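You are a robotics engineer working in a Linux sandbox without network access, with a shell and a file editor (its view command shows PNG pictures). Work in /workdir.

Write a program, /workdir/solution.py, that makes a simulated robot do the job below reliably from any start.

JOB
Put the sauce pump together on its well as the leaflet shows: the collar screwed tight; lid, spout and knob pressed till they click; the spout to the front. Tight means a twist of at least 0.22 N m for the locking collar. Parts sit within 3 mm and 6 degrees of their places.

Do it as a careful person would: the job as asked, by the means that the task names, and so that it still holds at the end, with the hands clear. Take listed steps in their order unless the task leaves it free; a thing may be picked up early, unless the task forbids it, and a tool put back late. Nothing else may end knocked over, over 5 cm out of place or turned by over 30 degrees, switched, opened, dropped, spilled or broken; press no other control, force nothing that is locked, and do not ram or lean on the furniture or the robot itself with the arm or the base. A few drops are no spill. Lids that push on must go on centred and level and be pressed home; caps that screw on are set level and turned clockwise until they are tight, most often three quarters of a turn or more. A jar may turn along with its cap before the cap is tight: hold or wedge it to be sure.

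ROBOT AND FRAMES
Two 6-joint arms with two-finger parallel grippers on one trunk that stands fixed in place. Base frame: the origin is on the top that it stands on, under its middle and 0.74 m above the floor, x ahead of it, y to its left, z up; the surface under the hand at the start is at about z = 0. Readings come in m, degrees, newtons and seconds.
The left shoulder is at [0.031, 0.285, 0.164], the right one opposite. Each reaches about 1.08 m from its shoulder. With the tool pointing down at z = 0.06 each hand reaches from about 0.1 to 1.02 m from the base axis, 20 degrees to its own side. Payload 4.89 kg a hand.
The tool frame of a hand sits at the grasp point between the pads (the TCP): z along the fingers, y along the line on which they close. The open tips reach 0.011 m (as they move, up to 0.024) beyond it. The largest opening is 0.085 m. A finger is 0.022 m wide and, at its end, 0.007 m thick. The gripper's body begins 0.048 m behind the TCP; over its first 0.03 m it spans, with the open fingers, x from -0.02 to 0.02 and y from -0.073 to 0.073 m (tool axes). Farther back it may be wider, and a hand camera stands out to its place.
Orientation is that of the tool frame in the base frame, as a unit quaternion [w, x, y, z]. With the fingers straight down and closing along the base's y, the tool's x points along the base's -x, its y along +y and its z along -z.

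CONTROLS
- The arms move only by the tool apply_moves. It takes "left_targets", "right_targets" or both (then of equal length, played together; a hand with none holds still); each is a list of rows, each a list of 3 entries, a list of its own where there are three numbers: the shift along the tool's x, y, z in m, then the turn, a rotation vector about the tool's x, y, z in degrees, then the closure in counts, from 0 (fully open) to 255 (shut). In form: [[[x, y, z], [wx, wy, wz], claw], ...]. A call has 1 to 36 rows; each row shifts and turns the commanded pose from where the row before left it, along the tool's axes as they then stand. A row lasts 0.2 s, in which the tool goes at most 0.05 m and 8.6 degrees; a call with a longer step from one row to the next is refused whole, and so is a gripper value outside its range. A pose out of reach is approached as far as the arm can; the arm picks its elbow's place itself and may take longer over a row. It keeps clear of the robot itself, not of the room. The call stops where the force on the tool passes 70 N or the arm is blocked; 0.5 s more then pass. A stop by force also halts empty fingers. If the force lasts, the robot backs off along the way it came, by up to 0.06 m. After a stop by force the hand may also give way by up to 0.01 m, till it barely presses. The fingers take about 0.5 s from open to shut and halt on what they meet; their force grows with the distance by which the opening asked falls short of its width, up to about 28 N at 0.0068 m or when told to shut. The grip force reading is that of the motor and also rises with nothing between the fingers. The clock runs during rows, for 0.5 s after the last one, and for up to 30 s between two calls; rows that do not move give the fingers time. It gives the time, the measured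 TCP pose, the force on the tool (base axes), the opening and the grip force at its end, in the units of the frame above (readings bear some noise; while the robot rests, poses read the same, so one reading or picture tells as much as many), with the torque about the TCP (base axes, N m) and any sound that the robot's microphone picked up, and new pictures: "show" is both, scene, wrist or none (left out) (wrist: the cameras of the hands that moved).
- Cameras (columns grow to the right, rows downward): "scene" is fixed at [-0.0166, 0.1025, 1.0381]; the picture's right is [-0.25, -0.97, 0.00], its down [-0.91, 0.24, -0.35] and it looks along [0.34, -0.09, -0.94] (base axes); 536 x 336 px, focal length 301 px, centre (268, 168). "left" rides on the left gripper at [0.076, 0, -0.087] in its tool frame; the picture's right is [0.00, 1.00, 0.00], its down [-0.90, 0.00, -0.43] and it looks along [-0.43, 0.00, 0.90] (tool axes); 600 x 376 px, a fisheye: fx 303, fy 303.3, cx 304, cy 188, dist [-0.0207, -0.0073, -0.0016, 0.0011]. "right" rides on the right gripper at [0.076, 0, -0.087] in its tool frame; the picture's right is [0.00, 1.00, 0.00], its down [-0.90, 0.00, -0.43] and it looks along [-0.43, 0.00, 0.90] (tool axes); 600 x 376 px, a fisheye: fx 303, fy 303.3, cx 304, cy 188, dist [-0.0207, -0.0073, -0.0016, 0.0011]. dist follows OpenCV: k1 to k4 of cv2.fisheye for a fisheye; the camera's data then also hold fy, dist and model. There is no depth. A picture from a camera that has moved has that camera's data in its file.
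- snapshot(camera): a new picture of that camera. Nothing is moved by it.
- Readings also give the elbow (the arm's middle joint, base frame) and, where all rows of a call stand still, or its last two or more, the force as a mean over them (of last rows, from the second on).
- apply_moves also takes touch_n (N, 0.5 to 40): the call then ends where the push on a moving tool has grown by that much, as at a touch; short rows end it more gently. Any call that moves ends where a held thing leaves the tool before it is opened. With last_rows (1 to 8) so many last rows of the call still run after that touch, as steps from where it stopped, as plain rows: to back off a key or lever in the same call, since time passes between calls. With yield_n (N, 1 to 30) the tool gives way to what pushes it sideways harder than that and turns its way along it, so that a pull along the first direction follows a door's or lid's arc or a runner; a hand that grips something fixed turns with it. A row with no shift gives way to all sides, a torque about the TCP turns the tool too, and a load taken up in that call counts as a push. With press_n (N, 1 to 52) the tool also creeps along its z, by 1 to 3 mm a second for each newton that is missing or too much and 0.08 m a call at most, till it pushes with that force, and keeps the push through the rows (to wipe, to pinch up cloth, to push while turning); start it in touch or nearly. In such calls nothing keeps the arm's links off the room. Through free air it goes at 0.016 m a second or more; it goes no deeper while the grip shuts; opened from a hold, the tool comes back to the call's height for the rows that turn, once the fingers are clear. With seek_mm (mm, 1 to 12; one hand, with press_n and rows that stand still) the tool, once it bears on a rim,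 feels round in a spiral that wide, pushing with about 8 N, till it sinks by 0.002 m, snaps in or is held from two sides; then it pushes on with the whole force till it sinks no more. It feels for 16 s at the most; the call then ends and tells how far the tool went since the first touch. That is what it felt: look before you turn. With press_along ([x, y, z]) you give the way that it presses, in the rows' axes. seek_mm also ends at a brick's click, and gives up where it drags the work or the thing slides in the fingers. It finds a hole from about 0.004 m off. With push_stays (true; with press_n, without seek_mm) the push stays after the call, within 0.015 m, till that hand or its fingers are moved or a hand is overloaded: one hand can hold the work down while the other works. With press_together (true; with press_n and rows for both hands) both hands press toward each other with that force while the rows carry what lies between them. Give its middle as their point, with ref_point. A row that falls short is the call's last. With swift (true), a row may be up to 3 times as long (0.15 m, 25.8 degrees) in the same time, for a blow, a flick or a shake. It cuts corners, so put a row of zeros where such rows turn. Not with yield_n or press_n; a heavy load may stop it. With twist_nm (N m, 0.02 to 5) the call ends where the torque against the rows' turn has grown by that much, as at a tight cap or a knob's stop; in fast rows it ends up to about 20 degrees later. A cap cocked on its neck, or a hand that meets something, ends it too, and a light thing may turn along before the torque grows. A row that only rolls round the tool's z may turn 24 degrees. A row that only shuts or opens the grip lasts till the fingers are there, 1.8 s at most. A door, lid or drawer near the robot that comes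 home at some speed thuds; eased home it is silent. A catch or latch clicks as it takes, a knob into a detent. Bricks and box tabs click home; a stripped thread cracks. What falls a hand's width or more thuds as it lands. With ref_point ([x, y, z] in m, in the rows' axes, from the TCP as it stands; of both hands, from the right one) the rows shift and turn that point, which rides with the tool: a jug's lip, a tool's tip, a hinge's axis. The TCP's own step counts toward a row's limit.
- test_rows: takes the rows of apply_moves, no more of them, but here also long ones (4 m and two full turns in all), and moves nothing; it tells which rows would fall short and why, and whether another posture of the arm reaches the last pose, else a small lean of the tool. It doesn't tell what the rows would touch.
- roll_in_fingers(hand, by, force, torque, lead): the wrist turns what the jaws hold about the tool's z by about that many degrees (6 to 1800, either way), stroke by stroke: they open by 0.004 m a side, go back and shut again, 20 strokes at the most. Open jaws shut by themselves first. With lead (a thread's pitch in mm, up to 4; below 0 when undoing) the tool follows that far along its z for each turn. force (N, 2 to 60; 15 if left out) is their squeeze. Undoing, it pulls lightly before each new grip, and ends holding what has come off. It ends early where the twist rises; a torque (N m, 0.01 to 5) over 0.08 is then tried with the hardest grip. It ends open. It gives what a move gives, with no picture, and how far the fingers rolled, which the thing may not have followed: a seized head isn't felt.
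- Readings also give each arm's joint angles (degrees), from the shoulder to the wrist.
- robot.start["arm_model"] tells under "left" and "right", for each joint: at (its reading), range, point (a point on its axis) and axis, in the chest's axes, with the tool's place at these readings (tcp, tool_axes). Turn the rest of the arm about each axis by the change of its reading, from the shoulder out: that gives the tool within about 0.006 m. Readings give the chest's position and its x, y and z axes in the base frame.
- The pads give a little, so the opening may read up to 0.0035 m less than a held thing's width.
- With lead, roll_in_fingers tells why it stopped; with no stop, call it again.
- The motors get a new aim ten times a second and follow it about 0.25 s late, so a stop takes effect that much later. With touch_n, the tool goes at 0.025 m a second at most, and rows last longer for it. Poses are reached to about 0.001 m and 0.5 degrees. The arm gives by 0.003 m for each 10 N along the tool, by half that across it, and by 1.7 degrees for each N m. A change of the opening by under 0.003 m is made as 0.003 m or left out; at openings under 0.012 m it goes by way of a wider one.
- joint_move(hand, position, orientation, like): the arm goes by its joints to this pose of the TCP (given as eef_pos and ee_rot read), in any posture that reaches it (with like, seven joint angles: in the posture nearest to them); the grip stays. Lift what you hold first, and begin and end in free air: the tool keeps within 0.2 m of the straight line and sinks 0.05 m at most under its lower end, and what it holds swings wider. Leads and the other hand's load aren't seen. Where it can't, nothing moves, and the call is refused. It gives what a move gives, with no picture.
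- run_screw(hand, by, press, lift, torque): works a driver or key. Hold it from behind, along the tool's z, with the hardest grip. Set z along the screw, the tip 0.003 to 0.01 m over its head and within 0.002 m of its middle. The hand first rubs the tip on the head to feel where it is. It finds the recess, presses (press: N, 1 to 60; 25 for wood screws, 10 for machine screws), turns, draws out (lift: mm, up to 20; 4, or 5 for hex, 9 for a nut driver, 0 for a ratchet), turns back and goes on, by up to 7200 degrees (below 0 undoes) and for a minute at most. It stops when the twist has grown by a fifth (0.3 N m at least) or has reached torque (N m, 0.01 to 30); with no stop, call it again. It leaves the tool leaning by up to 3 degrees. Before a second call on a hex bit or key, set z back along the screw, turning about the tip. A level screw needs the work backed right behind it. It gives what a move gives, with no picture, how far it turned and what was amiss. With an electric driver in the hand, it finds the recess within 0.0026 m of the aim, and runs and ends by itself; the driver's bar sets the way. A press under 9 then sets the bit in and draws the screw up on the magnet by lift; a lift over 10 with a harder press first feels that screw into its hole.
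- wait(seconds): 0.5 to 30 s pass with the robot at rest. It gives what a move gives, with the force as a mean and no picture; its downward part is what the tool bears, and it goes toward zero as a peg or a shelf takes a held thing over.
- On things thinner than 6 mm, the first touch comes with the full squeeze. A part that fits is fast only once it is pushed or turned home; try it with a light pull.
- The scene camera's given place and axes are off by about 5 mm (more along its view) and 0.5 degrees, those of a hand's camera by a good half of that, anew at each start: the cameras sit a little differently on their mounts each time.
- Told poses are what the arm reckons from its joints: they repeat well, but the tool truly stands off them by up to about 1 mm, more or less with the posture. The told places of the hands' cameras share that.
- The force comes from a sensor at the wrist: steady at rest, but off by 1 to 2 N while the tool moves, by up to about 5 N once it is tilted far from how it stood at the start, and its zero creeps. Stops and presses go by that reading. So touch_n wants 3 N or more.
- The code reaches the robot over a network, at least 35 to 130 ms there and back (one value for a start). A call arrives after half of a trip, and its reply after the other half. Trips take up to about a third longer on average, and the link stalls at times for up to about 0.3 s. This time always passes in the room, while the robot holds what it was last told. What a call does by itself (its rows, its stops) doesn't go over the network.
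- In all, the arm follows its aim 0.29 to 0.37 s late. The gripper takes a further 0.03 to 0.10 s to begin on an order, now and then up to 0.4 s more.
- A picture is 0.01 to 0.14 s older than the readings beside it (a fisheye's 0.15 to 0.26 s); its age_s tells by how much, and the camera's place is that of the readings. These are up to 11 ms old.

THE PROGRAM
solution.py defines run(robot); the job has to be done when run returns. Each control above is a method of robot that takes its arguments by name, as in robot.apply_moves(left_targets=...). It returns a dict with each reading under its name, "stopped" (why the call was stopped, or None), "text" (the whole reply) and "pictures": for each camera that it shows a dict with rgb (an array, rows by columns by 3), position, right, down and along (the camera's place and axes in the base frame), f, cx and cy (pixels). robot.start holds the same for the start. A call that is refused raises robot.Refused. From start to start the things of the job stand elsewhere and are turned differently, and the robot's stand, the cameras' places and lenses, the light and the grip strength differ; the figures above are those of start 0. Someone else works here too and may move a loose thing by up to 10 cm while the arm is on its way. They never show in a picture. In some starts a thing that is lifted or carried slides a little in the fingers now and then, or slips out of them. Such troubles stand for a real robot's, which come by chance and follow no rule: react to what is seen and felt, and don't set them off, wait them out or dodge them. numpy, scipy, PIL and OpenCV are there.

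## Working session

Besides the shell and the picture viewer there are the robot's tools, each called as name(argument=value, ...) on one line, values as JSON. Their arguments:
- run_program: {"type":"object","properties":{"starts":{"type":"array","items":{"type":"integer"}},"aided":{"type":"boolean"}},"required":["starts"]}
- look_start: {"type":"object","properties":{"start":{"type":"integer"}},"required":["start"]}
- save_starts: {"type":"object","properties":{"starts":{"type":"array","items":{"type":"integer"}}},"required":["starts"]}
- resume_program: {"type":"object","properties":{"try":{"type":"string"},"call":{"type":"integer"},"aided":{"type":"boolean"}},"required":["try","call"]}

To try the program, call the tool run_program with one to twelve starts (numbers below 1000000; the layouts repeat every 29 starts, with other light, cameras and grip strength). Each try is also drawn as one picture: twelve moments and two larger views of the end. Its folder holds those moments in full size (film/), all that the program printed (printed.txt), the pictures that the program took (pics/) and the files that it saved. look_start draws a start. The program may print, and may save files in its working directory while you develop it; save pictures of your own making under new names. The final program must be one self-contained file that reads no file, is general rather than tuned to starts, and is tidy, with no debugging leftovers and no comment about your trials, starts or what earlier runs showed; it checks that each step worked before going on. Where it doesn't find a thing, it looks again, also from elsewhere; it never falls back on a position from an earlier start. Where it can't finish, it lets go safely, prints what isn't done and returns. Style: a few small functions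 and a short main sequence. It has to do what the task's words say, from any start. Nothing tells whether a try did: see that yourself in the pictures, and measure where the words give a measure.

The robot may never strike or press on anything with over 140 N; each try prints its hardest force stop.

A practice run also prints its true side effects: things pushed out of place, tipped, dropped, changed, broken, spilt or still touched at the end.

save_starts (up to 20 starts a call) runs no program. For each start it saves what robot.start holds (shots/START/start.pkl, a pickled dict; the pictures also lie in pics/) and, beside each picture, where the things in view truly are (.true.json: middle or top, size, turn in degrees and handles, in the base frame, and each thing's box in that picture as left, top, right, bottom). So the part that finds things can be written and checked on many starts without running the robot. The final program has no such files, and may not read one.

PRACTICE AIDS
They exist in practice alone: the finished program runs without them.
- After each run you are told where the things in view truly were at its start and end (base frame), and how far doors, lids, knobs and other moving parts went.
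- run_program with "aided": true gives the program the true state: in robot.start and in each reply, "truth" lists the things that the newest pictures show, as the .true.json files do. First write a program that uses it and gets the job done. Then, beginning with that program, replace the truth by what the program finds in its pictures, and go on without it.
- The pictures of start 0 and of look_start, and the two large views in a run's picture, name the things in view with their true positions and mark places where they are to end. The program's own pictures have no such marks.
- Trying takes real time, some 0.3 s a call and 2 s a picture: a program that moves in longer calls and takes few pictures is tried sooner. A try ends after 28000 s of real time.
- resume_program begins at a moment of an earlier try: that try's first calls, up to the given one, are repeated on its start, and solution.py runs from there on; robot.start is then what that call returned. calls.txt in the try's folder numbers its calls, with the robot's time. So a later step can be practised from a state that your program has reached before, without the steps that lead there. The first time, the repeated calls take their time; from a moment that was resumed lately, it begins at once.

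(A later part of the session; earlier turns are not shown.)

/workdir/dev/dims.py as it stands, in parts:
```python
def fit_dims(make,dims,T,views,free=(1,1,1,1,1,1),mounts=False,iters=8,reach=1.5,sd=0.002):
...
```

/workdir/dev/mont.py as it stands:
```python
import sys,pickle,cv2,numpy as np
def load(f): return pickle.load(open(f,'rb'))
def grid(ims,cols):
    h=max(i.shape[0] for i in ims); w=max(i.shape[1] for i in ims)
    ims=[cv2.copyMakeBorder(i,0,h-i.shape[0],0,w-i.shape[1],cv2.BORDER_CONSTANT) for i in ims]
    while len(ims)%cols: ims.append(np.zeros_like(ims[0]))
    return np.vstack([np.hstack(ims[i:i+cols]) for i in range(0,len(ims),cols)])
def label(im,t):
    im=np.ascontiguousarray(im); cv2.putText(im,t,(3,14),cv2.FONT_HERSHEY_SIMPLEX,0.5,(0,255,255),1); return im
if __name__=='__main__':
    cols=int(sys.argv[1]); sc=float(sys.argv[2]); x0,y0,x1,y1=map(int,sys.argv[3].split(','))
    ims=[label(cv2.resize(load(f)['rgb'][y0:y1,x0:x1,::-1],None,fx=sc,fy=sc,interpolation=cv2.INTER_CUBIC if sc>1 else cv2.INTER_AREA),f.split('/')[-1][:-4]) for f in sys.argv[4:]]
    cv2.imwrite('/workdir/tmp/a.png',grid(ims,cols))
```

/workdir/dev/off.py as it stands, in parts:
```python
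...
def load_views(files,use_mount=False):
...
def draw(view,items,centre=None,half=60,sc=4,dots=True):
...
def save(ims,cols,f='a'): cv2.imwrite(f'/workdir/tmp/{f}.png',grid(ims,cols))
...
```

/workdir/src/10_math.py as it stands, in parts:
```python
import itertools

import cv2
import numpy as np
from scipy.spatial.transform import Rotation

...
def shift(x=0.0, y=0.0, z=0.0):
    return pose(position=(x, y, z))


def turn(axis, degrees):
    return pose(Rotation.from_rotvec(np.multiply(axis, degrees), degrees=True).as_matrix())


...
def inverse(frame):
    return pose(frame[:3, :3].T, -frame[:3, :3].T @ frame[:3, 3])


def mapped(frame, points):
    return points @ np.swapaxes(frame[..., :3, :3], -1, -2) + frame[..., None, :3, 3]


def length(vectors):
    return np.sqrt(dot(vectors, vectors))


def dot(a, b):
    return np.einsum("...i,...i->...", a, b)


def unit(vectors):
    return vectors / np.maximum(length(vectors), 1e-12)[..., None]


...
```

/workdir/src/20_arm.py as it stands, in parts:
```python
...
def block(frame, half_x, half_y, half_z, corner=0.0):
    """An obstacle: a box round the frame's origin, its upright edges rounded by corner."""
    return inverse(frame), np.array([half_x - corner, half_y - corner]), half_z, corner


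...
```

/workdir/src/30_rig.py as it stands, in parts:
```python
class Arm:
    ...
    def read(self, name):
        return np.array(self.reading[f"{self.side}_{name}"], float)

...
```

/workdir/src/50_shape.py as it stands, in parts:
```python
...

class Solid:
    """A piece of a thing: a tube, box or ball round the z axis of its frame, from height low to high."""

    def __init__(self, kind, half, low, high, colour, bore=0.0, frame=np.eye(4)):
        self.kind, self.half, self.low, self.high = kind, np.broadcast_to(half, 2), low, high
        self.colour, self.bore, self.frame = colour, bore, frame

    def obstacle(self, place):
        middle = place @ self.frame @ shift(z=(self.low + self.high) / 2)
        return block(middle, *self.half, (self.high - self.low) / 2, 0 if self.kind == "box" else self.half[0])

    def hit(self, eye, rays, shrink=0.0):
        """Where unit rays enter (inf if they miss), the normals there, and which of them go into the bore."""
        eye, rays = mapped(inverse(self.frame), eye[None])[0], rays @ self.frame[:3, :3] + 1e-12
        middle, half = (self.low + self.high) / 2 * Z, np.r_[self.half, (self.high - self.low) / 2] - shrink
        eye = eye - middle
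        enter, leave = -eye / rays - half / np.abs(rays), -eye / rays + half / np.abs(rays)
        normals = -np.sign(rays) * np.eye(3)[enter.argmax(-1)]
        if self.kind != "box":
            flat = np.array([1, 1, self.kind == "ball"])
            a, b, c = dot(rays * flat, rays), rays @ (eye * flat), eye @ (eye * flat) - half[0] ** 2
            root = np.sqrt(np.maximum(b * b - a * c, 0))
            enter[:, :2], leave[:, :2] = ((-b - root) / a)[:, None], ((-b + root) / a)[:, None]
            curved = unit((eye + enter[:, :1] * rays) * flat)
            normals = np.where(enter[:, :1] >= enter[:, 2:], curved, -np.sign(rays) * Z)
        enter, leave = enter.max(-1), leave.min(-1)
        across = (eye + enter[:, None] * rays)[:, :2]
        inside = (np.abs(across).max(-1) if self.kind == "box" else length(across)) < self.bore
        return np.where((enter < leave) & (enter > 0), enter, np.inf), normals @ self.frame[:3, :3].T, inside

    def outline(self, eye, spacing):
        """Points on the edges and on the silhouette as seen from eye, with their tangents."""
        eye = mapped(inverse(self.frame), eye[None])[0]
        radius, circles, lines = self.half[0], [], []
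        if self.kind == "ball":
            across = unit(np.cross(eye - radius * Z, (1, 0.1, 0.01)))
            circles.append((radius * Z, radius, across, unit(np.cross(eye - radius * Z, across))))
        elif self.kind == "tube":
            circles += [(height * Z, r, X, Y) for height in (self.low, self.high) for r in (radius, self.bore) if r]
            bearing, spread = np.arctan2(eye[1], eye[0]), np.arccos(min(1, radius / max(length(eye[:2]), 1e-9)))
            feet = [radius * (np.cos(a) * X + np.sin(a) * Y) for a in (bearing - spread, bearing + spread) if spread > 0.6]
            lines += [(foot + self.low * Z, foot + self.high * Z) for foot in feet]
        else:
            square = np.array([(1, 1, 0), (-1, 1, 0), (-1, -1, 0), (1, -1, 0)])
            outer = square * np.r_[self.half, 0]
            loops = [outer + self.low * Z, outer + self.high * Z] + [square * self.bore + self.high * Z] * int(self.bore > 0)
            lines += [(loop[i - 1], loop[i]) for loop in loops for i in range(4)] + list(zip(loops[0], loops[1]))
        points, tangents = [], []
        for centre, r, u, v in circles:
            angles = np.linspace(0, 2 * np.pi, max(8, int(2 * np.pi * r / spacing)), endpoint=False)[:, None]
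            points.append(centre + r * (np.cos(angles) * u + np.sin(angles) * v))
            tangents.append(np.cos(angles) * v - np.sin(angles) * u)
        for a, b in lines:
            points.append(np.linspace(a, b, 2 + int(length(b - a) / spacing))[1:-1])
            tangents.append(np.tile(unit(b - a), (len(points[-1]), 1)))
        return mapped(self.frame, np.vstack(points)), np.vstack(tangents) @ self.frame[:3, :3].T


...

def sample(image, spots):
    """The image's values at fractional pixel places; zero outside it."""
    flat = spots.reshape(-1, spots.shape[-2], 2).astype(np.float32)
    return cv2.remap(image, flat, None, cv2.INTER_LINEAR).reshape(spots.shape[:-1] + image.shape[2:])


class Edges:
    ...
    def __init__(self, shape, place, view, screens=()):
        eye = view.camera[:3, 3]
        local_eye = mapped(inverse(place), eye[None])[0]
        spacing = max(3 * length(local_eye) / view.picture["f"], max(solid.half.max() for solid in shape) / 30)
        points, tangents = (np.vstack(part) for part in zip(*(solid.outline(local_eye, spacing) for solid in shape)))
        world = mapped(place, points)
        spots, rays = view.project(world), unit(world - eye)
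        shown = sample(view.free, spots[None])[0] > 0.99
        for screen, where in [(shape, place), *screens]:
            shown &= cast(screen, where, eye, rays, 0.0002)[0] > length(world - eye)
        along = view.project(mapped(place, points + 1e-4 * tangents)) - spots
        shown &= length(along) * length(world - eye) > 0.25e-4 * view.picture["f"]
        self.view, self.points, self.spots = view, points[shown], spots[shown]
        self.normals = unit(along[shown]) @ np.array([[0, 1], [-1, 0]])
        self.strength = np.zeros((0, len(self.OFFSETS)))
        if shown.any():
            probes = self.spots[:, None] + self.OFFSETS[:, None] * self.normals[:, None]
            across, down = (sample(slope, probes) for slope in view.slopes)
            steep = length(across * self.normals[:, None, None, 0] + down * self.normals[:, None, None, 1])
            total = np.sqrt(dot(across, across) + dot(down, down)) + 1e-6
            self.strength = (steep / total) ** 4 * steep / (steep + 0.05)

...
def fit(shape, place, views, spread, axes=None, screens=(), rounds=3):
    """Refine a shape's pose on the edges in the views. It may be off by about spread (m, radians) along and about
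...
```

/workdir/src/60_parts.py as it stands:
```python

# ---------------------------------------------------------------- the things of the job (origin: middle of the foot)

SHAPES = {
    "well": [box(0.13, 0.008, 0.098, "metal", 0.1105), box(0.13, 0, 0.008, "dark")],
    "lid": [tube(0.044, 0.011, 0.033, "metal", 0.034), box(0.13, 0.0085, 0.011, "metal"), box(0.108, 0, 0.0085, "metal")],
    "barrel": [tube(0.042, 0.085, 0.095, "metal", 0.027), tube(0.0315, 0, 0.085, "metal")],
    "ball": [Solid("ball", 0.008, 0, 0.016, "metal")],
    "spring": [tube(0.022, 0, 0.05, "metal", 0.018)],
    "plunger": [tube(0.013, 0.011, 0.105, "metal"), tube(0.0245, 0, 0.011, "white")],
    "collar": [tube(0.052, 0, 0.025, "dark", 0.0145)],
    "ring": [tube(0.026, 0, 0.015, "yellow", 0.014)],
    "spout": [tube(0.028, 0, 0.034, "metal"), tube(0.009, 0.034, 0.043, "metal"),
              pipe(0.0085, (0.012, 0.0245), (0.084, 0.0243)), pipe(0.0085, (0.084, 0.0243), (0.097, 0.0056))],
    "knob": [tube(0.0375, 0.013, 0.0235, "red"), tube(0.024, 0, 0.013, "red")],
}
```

View /workdir/tmp/a.png

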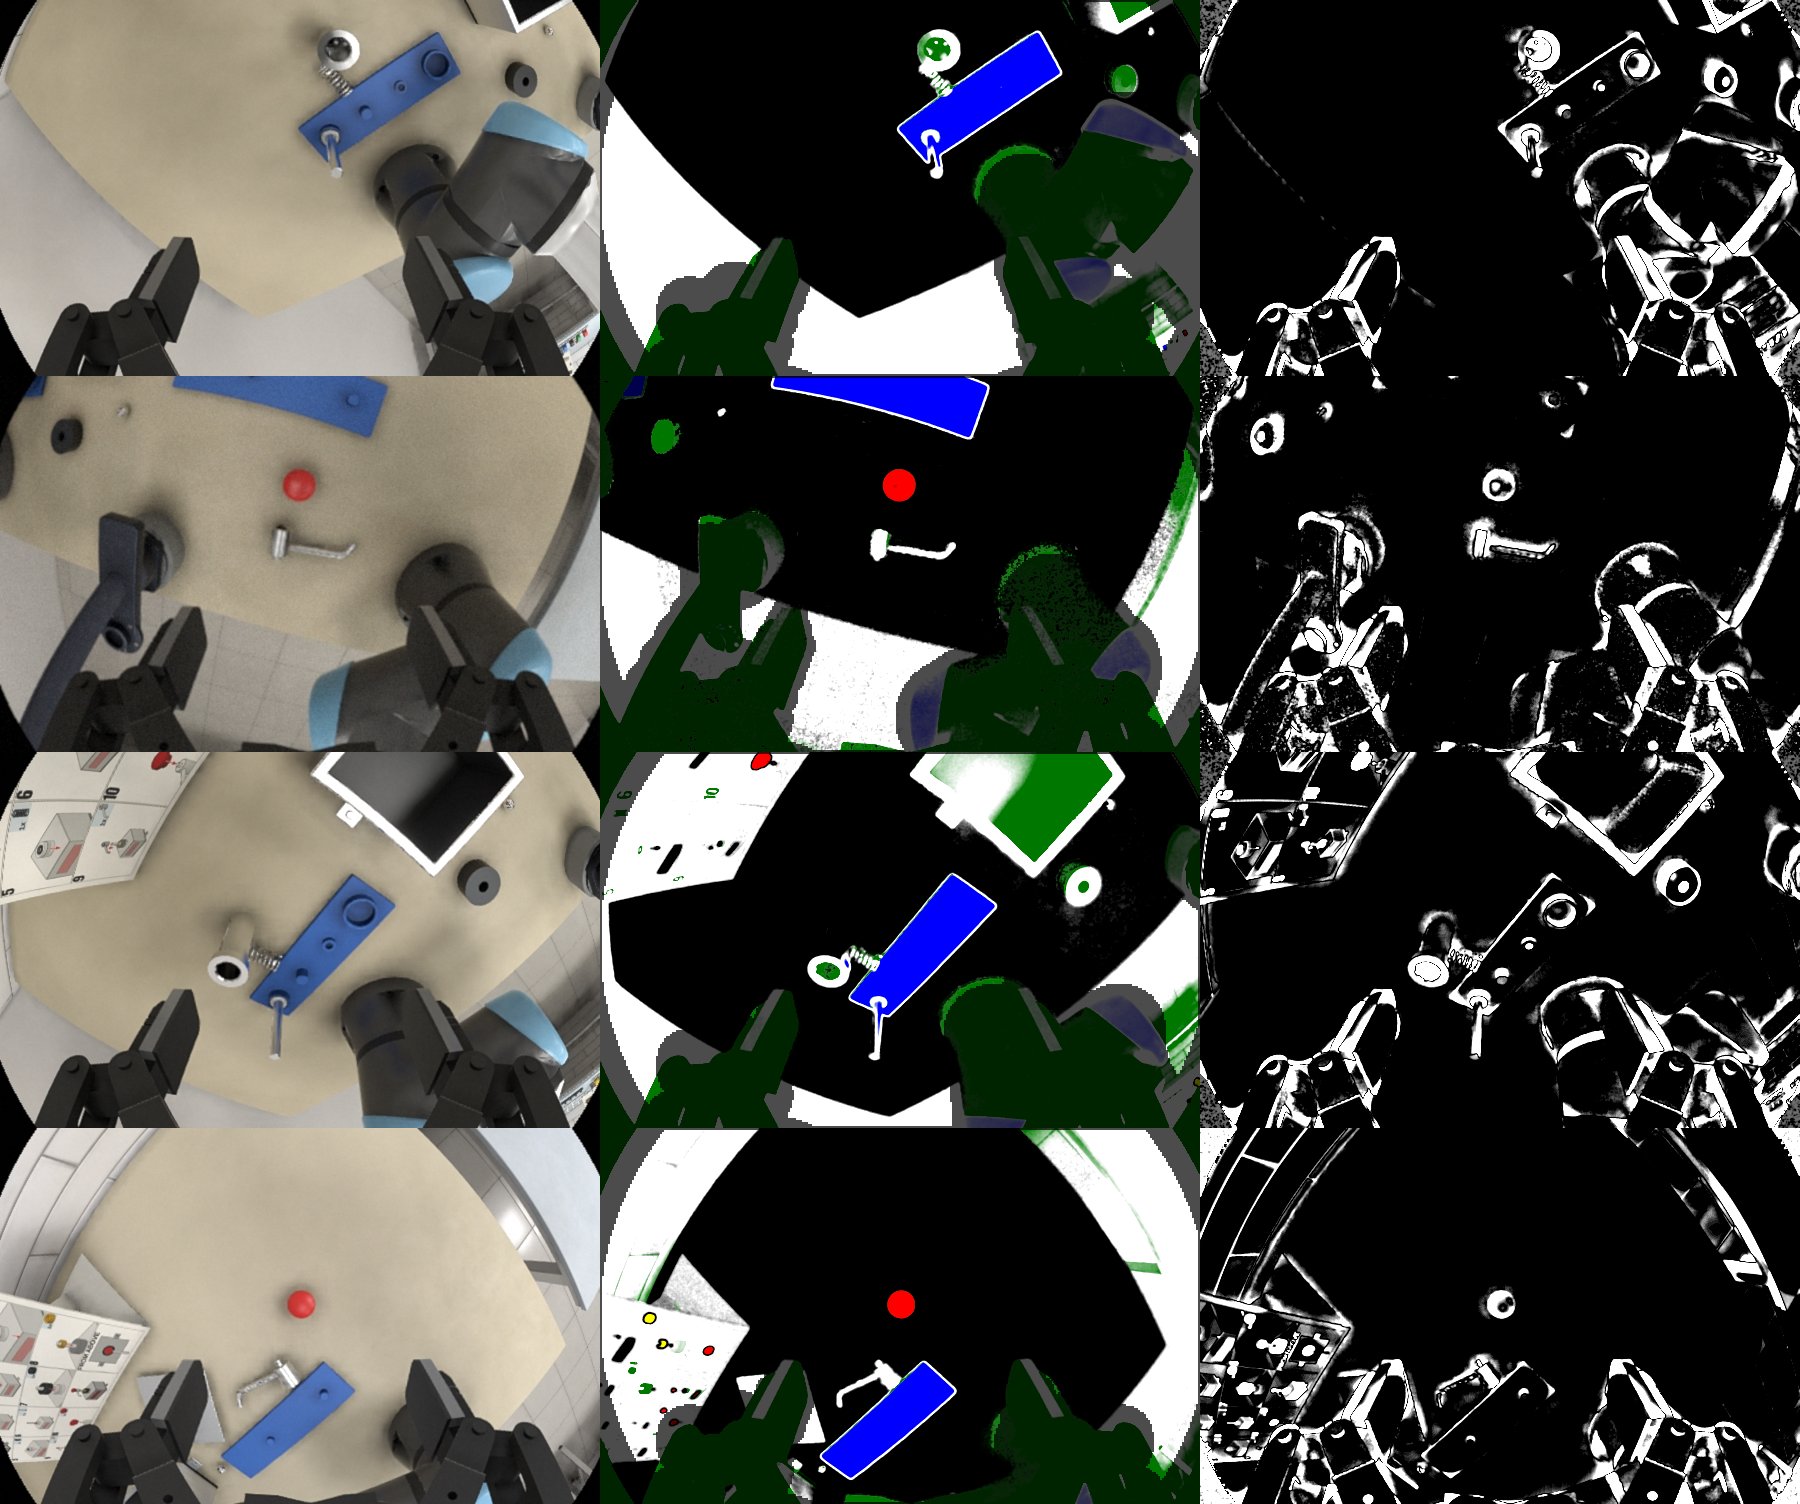

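```bash
cd /workdir && python3 dev/dims.py 2>/dev/null | head -30; python3 - <<'E'
import json,glob
from collections import defaultdict
D=defaultdict(set)
for k in range(40):
    for f in glob.glob(f'/workdir/shots/{k}/pics/*.true.json'):
        for o in json.load(open(f))['things']: D[o['name']].add((tuple(o['size']),o['tilt']))
for n,v in D.items(): print(n,sorted(v))
E
```

```text
pump barrel [((0.041, 0.041, 0.095), 0), ((0.041, 0.041, 0.095), 87)]
pump spring [((0.022, 0.022, 0.05), 0), ((0.022, 0.022, 0.05), 90)]
pump plunger [((0.024, 0.024, 0.105), 0)]
portion ring [((0.025, 0.025, 0.015), 0), ((0.025, 0.025, 0.015), 30)]
well lid [((0.13, 0.13, 0.033), 0)]
locking collar [((0.051, 0.051, 0.025), 0), ((0.051, 0.051, 0.025), 10), ((0.051, 0.051, 0.025), 13), ((0.051, 0.051, 0.025), 14)]
spout head [((0.028, 0.113, 0.043), 3), ((0.028, 0.113, 0.043), 90), ((0.028, 0.113, 0.043), 98), ((0.028, 0.113, 0.043), 102)]
pump knob [((0.038, 0.038, 0.026), 0), ((0.038, 0.038, 0.026), 96)]
leaflet [((0.42, 0.193, 0.265), 0)]
valve ball [((0.016, 0.016, 0.016), 0), ((0.016, 0.016, 0.016), 30), ((0.016, 0.016, 0.016), 95)]
drying board [((0.24, 0.07, 0.024), 0), ((0.25, 0.07, 0.022), 0)]
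```

```bash
cd /workdir && ls runs/008_start0 | tr '\n' ' '; python3 dev/mont.py 4 0.8 0,0,600,376 $(ls runs/008_start0/v*.pkl | head -24)
```

```text
calls.txt film film.png pics printed.txt solution.py v001_well.pkl v002_well.pkl v003_well.pkl v004_well.pkl v005_well.pkl v006_well.pkl v007_well.pkl v008_well.pkl v009_well.pkl v010_well.pkl v011_lid.pkl v012_lid.pkl v013_lid.pkl v014_head.pkl v015_head.pkl v016_head.pkl v017_knob.pkl v018_knob.pkl v019_knob.pkl v020_ball.pkl v021_ball.pkl v022_ball.pkl v023_ring.pkl v024_ring.pkl v025_ring.pkl v026_collar.pkl v027_collar.pkl v028_collar.pkl v029_spring.pkl v030_spring.pkl v031_spring.pkl v032_barrel.pkl v033_barrel.pkl v034_barrel.pkl v035_plunger.pkl v036_plunger.pkl v037_plunger.pkl 
```

View /workdir/tmp/a.png

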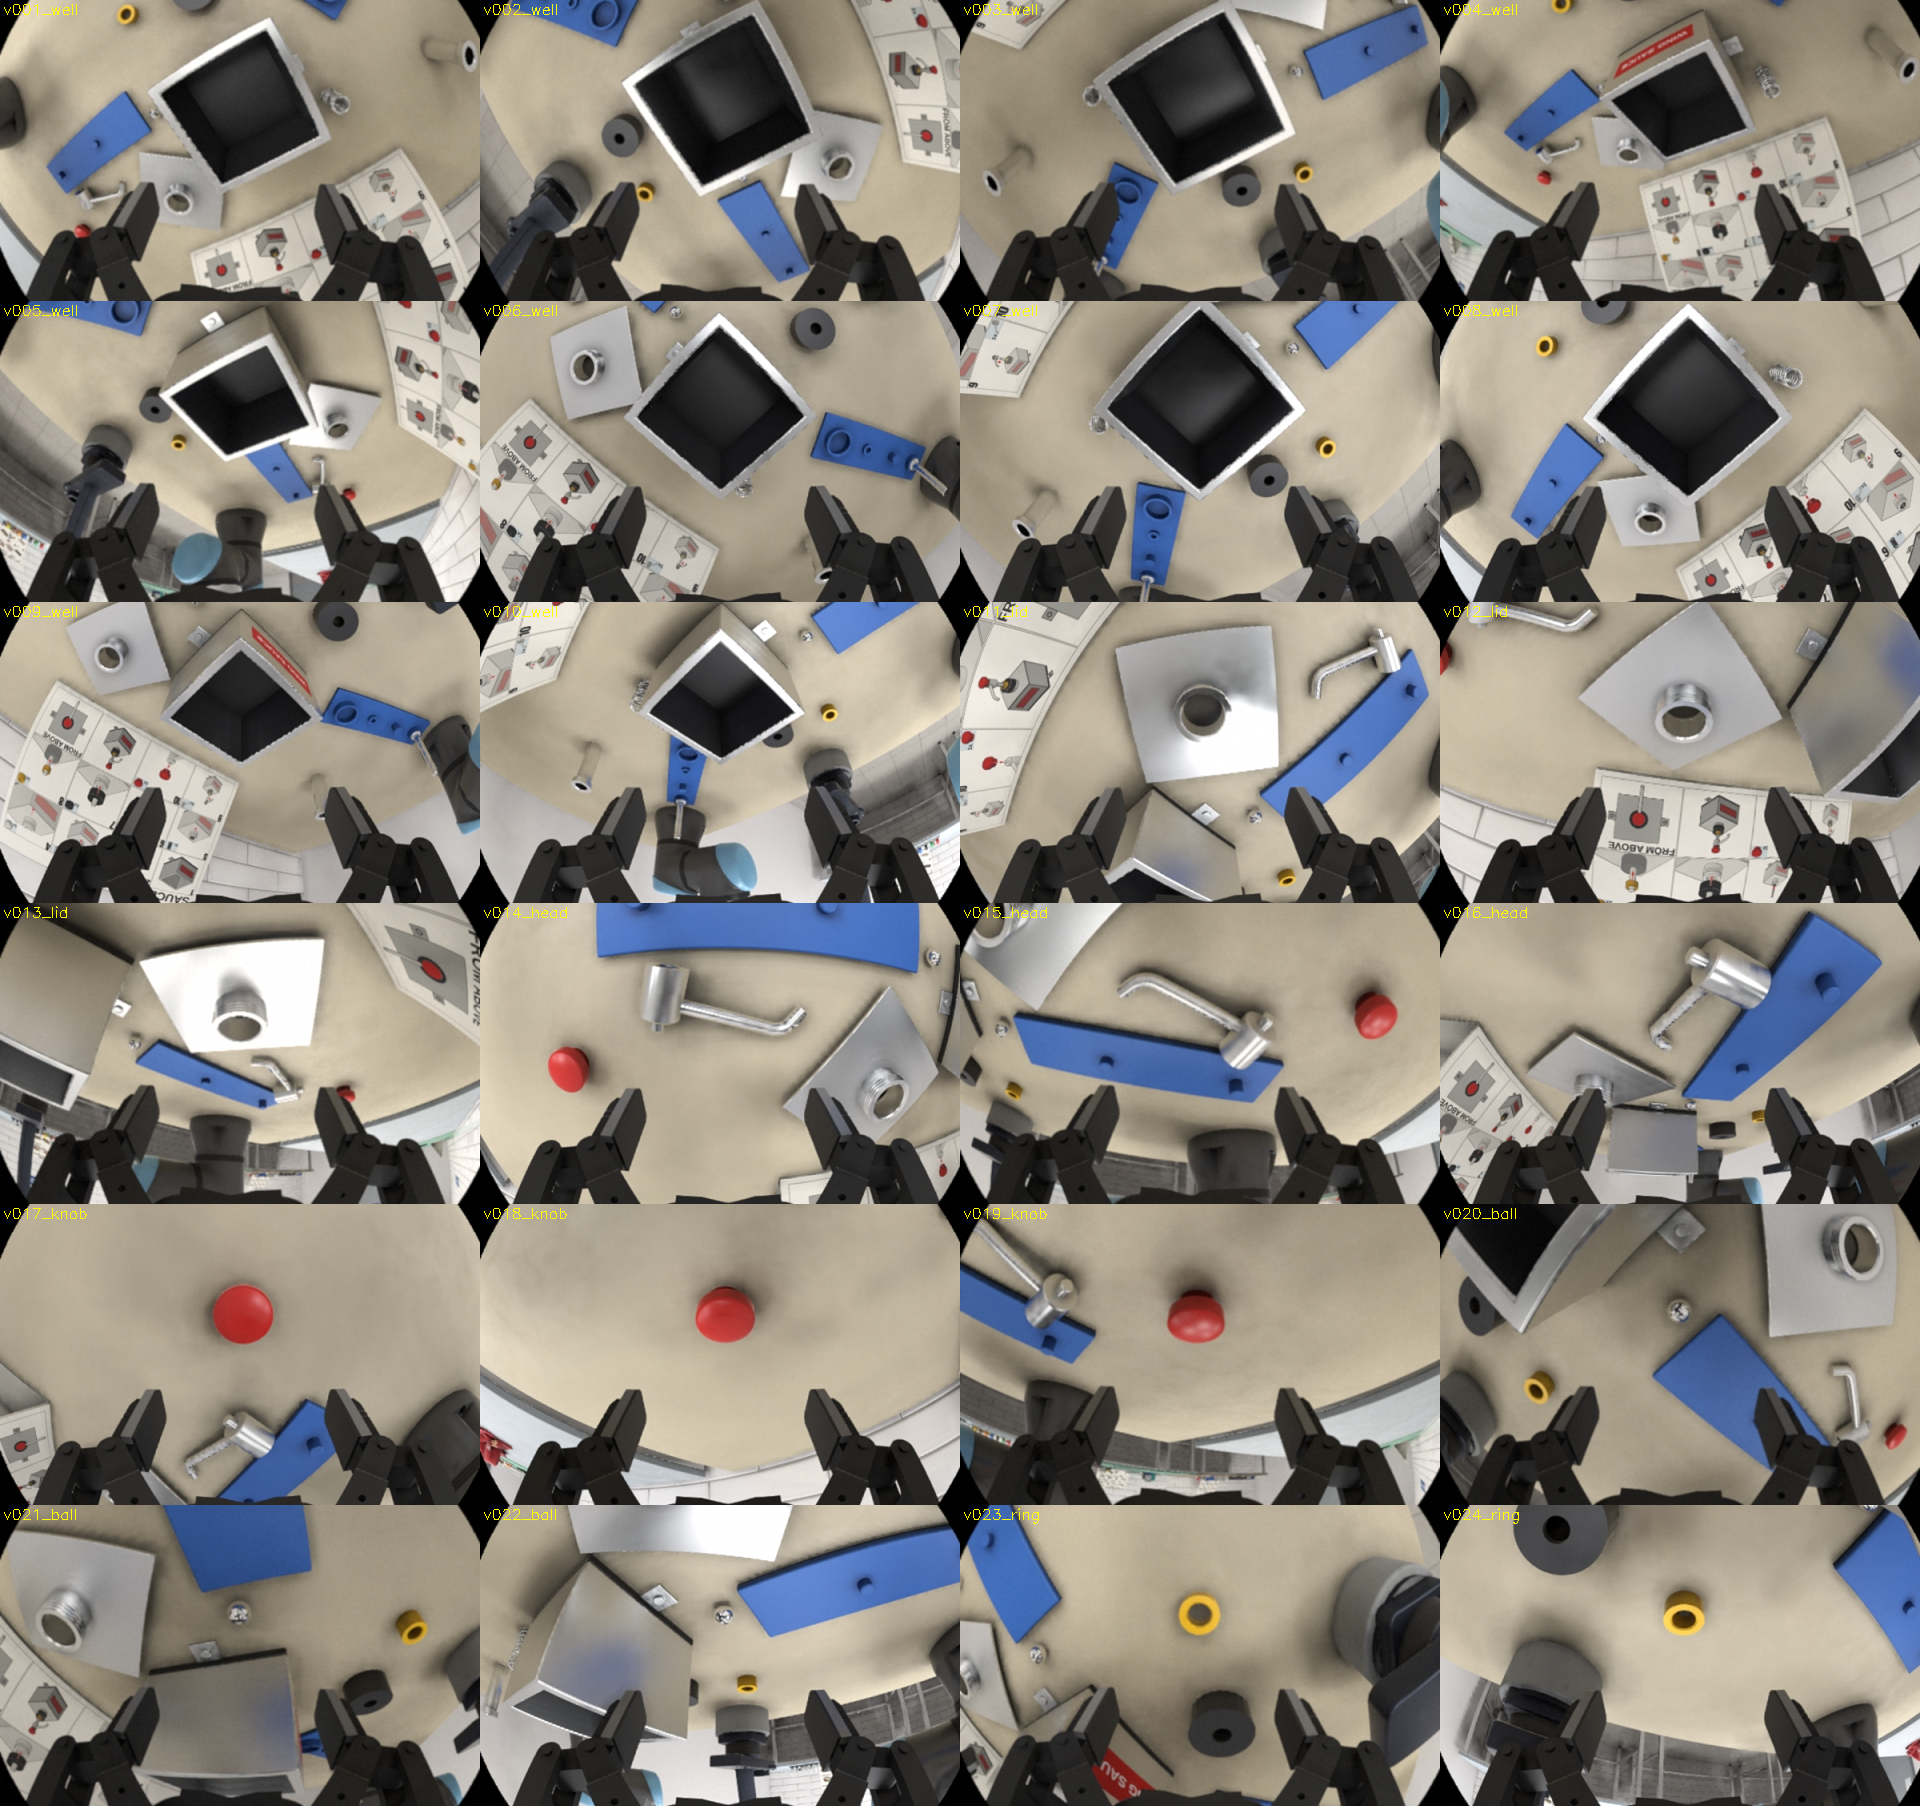

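```bash
cd /workdir && python3 - <<'E'
import re
s=open('src/50_shape.py').read()
a=s.index('class Solid:'); b=s.index('def sample(')
new='''class Solid:
    """A piece of a thing: a tube, box or flattened ball round the z axis of its frame, from height low to high."""

    def __init__(self, kind, size, low, high, bore=0.0, frame=np.eye(4)):
        self.kind, self.bore = kind, bore / 2
        self.half = np.r_[np.broadcast_to(size, 2), high - low] / 2
        self.frame = frame @ shift(z=(low + high) / 2)

    def obstacle(self, place):
        return block(place @ self.frame, *self.half, 0 if self.kind == "box" else self.half[0])

    def hit(self, eye, rays, shrink=0.0):
        """Where unit rays enter (inf if they miss), the normals there, and which of them go into the bore."""
        half = self.half - shrink
        eye, rays = mapped(inverse(self.frame), eye[None])[0] / half, rays @ self.frame[:3, :3] / half + 1e-9
        enter, leave = -eye / rays - 1 / np.abs(rays), -eye / rays + 1 / np.abs(rays)
        normals = -np.sign(rays) * np.eye(3)[enter.argmax(-1)]
        if self.kind != "box":
            curved = np.array([1, 1, self.kind == "ball"])
            a, b, c = dot(rays * curved, rays), rays @ (eye * curved), eye @ (eye * curved) - 1
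            root = np.sqrt(np.maximum(b * b - a * c, 0))
            enter[:, :2], leave[:, :2] = ((-b - root) / a)[:, None], ((-b + root) / a)[:, None]
            normals = np.where(enter[:, :1] >= enter[:, 2:], unit((eye + enter[:, :1] * rays) * curved / half), -np.sign(rays) * Z)
        enter, leave = enter.max(-1), leave.min(-1)
        across = ((eye + enter[:, None] * rays) * half)[:, :2]
        inside = (np.abs(across).max(-1) if self.kind == "box" else length(across)) < self.bore
        return np.where((enter < leave) & (enter > 0), enter, np.inf), normals @ self.frame[:3, :3].T, inside

    def outline(self, eye, spacing):
        """Points on the edges and on the silhouette as seen from eye, with their tangents."""
        eye = mapped(inverse(self.frame), eye[None])[0] / self.half
        circles, lines, bore = [], [], self.bore / self.half[0]
        if self.kind == "ball":
            across = unit(np.cross(eye, (1, 0.1, 0.01)))
            circles.append((eye / (eye @ eye), np.sqrt(max(1 - 1 / (eye @ eye), 0)), across, unit(np.cross(eye, across))))
        elif self.kind == "tube":
            circles += [(end * Z, radius, X, Y) for end in (-1, 1) for radius in (1, bore) if radius]
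            bearing, spread = np.arctan2(eye[1], eye[0]), np.arccos(1 / max(length(eye[:2]), 1))
            sides = [np.cos(a) * X + np.sin(a) * Y for a in (bearing - spread, bearing + spread) if spread > 0.6]
            lines += [(side - Z, side + Z) for side in sides]
        else:
            square = np.array([X + Y, Y - X, -X - Y, X - Y])
            loops = [square - Z, square + Z] + [square * bore + Z] * int(bore > 0)
            lines += [(loop[i - 1], loop[i]) for loop in loops for i in range(4)] + list(zip(loops[0], loops[1]))
        points, tangents = [], []
        for centre, radius, u, v in circles:
            count = max(8, int(2 * np.pi * radius * self.half[0] / spacing))
            angles = np.linspace(0, 2 * np.pi, count, endpoint=False)[:, None]
            points.append(centre + radius * (np.cos(angles) * u + np.sin(angles) * v))
            tangents.append(np.cos(angles) * v - np.sin(angles) * u)
        for a, b in lines:
            points.append(np.linspace(a, b, 2 + int(length((b - a) * self.half) / spacing))[1:-1])
            tangents.append(np.tile(b - a, (len(points[-1]), 1)))
        return mapped(self.frame, np.vstack(points) * self.half), unit(np.vstack(tangents) * self.half) @ self.frame[:3, :3].T


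tube, box, ball = (functools.partial(Solid, kind) for kind in ("tube", "box", "ball"))


def pipe(diameter, start, end):
    """A tube between two points (x, z) of the plane y = 0."""
    way = np.subtract(end, start)
    return tube(diameter, 0, length(way), frame=shift(start[0], 0, start[1]) @ turn(Y, np.degrees(np.arctan2(*way))))


def cast(shape, place, eye, rays, shrink=0.0):
    """For each ray the depth of the shape, its normal there, and whether the ray goes into a bore."""
    hits = [solid.hit(mapped(inverse(place), eye[None])[0], rays @ place[:3, :3], shrink) for solid in shape]
    depths, normals, inside = (np.array(part) for part in zip(*hits))
    first = depths.argmin(0), np.arange(len(rays))
    return depths[first], normals[first] @ place[:3, :3].T, inside[first]


'''
s=s[:a]+new+s[b:]
s=s.replace("max(solid.half.max() for solid in shape) / 30","max(solid.half[:2].max() for solid in shape) / 30")
open('src/50_shape.py','w').write(s)
s=open('src/10_math.py').read()
s=s.replace("import itertools\n","import functools\nimport itertools\n").replace("from scipy.spatial","from scipy.ndimage import distance_transform_edt\nfrom scipy.spatial")
open('src/10_math.py','w').write(s)
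open('src/60_parts.py','w').write('''

# ---------------------------------------------------------------- the things of the job (origin: middle of the foot)

SHAPES = {
    "well": [box(0.13, 0.008, 0.098, 0.1105), box(0.13, 0, 0.008), box((0.022, 0.17), 0, 0.003)],
    "leaflet": [box((0.002, 0.42), 0, 0.299, frame=shift(-0.0958, 0, 0.0046) @ turn(Y, 30)), box((0.193, 0.42), 0, 0.004)],
    "rack": [box((0.24, 0.07), 0, 0.008), tube(0.04, 0.008, 0.016, 0.032, shift(0.09)), tube(0.018, 0.008, 0.014, 0.01, shift(0.026)),
             tube(0.014, 0.008, 0.023, 0, shift(-0.032)), tube(0.03, 0.008, 0.018, 0.025, shift(-0.09))],
    "board": [box((0.25, 0.07), 0, 0.008), tube(0.012, 0.008, 0.015, 0, shift(-0.03)), tube(0.0128, 0.008, 0.022, 0, shift(0.09))],
    "lid": [tube(0.044, 0.011, 0.033, 0.034), box(0.13, 0.0085, 0.011), box(0.108, 0, 0.0085)],
    "barrel": [tube(0.0415, 0.085, 0.095, 0.027), tube(0.0315, 0, 0.085)],
    "ball": [ball(0.016, 0, 0.016)],
    "spring": [tube(0.022, 0, 0.05, 0.018)],
    "plunger": [tube(0.0135, 0.011, 0.105), tube(0.0245, 0, 0.011)],
    "collar": [tube(0.0515, 0, 0.025, 0.0145)],
    "ring": [tube(0.0255, 0, 0.015, 0.014)],
    "spout": [tube(0.028, 0, 0.034), tube(0.009, 0.034, 0.043),
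              pipe(0.0085, (0.012, 0.0245), (0.084, 0.0243)), pipe(0.0085, (0.084, 0.0243), (0.097, 0.0056))],
    "knob": [ball(0.038, 0.008, 0.026), tube(0.024, 0, 0.013)],
}
''')
E
cat dev/dims.py; cat dev/t12.py
```

```text
def fit_dims(make,dims,T,views,free=(1,1,1,1,1,1),mounts=False,iters=8,reach=1.5,sd=0.002):
    keys=list(dims); x=np.array([dims[k] for k in keys]); x0=x.copy(); tot=0
    arms=list({v.arm.side:v.arm for v in views}.values()) if mounts else []
    for it in range(iters):
        shape=make(**dict(zip(keys,x))); M=[a.mount for a in arms]
        E=[Edges(shape,T,v) for v in views]; rows=[]
        n=6+len(x)+6*len(arms)
        for e in E:
            v=e.view; eye=mapped(inverse(T),v.camera[None,:3,3])[0]
            sp=max(3*length(eye)/v.picture['f'],max(s.half.max() for s in shape)/30)
            pts=lambda sh:np.vstack([s.outline(eye,sp)[0] for s in sh])
            P=pts(shape); idx=[np.argmin(length(P-p)) for p in e.points]; J=[]
            for k in range(n):
                d=np.zeros(n); d[k]=1e-6
                for i,a in enumerate(arms): a.mount=M[i]@nudge(d[6+len(x)+6*i:][:6])
                Pk=pts(make(**dict(zip(keys,x+d[6:6+len(x)])))) if 6<=k<6+len(x) else P
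                if len(Pk)!=len(P): Pk=P
                J.append(dot(v.project(mapped(T@nudge(d[:6]),Pk[idx]))-e.spots,e.normals)/1e-6)
            for i,a in enumerate(arms): a.mount=M[i]
            rows.append(np.array(J).T)
        J=np.vstack(rows); S=np.vstack([e.strength for e in E]); off,w=nearest_edges(S,np.zeros(len(S)),reach*(2 if it<iters//2 else 1))
        w=w/(1+(off/(1.5 if it<iters//2 else .6))**2)
        pr=np.r_[np.where(free,[.01]*3+[.1]*3,1e-7),[sd]*len(x),([.003]*3+[.006]*3)*len(arms)]
        d=np.linalg.solve(J.T*w@J+np.diag(pr**-2.),J.T@(w*off)-tot*pr**-2.); tot=tot+d
        T=T@nudge(d[:6]); x=x+d[6:6+len(x)]
        for i,a in enumerate(arms): a.mount=M[i]@nudge(d[6+len(x)+6*i:][:6])
    print({k:round(float(v)*1000,2) for k,v in zip(keys,x)},T[:3,3]*1000,'yaw',round(yaw_of(T),2),'tilt',round(tilt_of(T),2),'rms',np.sqrt((w*off**2).sum()/w.sum()).round(2))
    return make(**dict(zip(keys,x))),T
exec(open('/workdir/dev/off.py').read())
S={}
for d in SURVEYS[::2]:
    T=run_truth(d); V=load_views(sorted(glob.glob(d+'/v*.pkl')))
    def add(k,pts):
        for v in V:
            sp=v.project(np.array(pts))[None]; ok=(sample(v.free,sp)[0]>.99)&(length(np.array(pts)-v.camera[:3,3])<.5)
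            S.setdefault(k,[]).extend(np.stack([sample(m,sp)[0] for m in(v.light,v.warm,v.cool)],-1)[ok])
    ring=lambda o,r,z:[(o['centre'][0]+r*np.cos(a),o['centre'][1]+r*np.sin(a),z+o['foot_top_z'][0]) for a in np.arange(0,6.28,.5)]
    add('knob',ring(T['knob'],.008,.024)); add('ring',ring(T['ring'],.01,.015)); add('collar',ring(T['collar'],.016,.025)); add('lid',ring(T['lid'],.05,.011))
    add('barrel',ring(T['barrel'],.017,.095)); add('ball',ring(T['ball'],.002,.015)); add('spring',ring(T['spring'],.009,.045)); add('rod',ring(T['plunger'],.002,.105))
    add('table',ring(T['knob'],.035,0)+ring(T['collar'],.04,0)+ring(T['ball'],.02,0))
    if 'board' in T: add('board',ring(T['board'],.02,.008))
    L=shift(*T['leaflet']['centre'][:2])@turn(Z,T['leaflet']['yaw']+90)@shift(-.0958,0,.0046)@turn(Y,30)
    add('paper',mapped(L,np.array([(0,y,z) for y in np.arange(-.19,.2,.05) for z in(.02,.05,.1)])))
for k,v in S.items():
    v=np.array(v); print(f'{k:7s}',len(v),*[np.percentile(v[:,i],(5,20,50,80,95)).round(2) for i in range(3)])
```

```bash
cd /workdir && sed -i 's/max(s.half.max() for s in shape)/max(s.half[:2].max() for s in shape)/' dev/dims.py && cat > dev/t14.py <<'E'
exec(open('/workdir/dev/off.py').read()); exec(open('/workdir/dev/dims.py').read())
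M=pickle.load(open('/workdir/tmp/mount0.pkl','rb'))
V=load_views(sorted(glob.glob('runs/008_start0/v*.pkl')))
for v in V: v.arm.mount=M[v.arm.side]
N={v.name[:4]:v for v in V}
ims=[]
K=[N[k] for k in('v017','v018','v019','v014','v015')]
sh,T=fit_dims(lambda d,lo,hi,s,sh:[ball(d,lo,hi),tube(s,0,sh)],dict(d=.038,lo=.008,hi=.026,s=.024,sh=.013),shift(.371,-.424,0),K,(1,1,0,0,0,0))
ims+=[draw(v,[(sh,T)],T[:3,3]+.012*Z,50,3) for v in K]
K=[N[k] for k in('v002','v003','v006','v007','v009','v010')]+[v for v in V if 'plunger' in v.name]
T=fit(SHAPES['rack'],shift(.184,.236,0)@turn(Z,-58),K,(.003,.003,1e-4,1e-4,1e-4,.03))[0]
mk=lambda L,W,h,d1,b1,h1,x1,d2,b2,h2,x2,d3,h3,x3,d4,b4,h4,x4:[box((L,W),0,h),tube(d1,h,h1,b1,shift(x1)),tube(d2,h,h2,b2,shift(x2)),tube(d3,h,h3,0,shift(x3)),tube(d4,h,h4,b4,shift(x4))]
for T in (T,T@turn(Z,180)):
    sh,T=fit_dims(mk,dict(L=.24,W=.07,h=.008,d1=.04,b1=.032,h1=.016,x1=.09,d2=.018,b2=.01,h2=.014,x2=.026,d3=.014,h3=.023,x3=-.032,d4=.03,b4=.025,h4=.018,x4=-.09),T,K,(1,1,0,0,0,1))
    ims+=[draw(v,[(sh,T)],T[:3,3],100,1.5001) for v in K[-5:]]
K=[v for v in V if 'well' in v.name or v.name[:4] in('v011','v012','v020','v021','v022')]
sh,T=fit_dims(lambda a,b,c,d,e,f,g:[box(a,g,b,c),box(a,0,g),box((d,e),0,f)],dict(a=.13,b=.098,c=.1105,d=.022,e=.17,f=.003,g=.008),shift(.308,0,0),K,(1,1,0,0,0,1))
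ims+=[draw(v,[(sh,T)],T[:3,3]-.07*Y,75,2) for v in K[-5:]]
save(ims,5)
E
python3 dev/t14.py
```

```text
{'d': 39.14, 'lo': 3.47, 'hi': 29.65, 's': 24.87, 'sh': 13.0} [ 371.5261 -423.6456    0.    ] yaw 0.0 tilt 0.0 rms 0.43
{'L': 240.21, 'W': 71.45, 'h': 4.28, 'd1': 36.73, 'b1': 36.47, 'h1': 15.83, 'x1': 90.87, 'd2': 15.12, 'b2': 9.87, 'h2': 11.13, 'x2': 29.19, 'd3': 14.93, 'h3': 22.48, 'x3': -29.42, 'd4': 25.09, 'b4': 24.94, 'h4': 18.08, 'x4': -89.16} [183.933  236.7211  -0.062 ] yaw -57.66 tilt 0.0 rms 0.44
{'L': 239.73, 'W': 71.38, 'h': 4.39, 'd1': 35.43, 'b1': 28.2, 'h1': 17.24, 'x1': 91.35, 'd2': 14.57, 'b2': 13.57, 'h2': 11.33, 'x2': 26.94, 'd3': 11.66, 'h3': 19.05, 'x3': -32.28, 'd4': 33.8, 'b4': 33.51, 'h4': 16.59, 'x4': -89.55} [183.7721 236.9132  -0.062 ] yaw 122.34 tilt 0.0 rms 0.45
{'a': 129.65, 'b': 98.51, 'c': 110.38, 'd': 23.47, 'e': 174.18, 'f': 1.83, 'g': 8.26} [308.0815   0.1128   0.    ] yaw 0.13 tilt 0.0 rms 0.45
```

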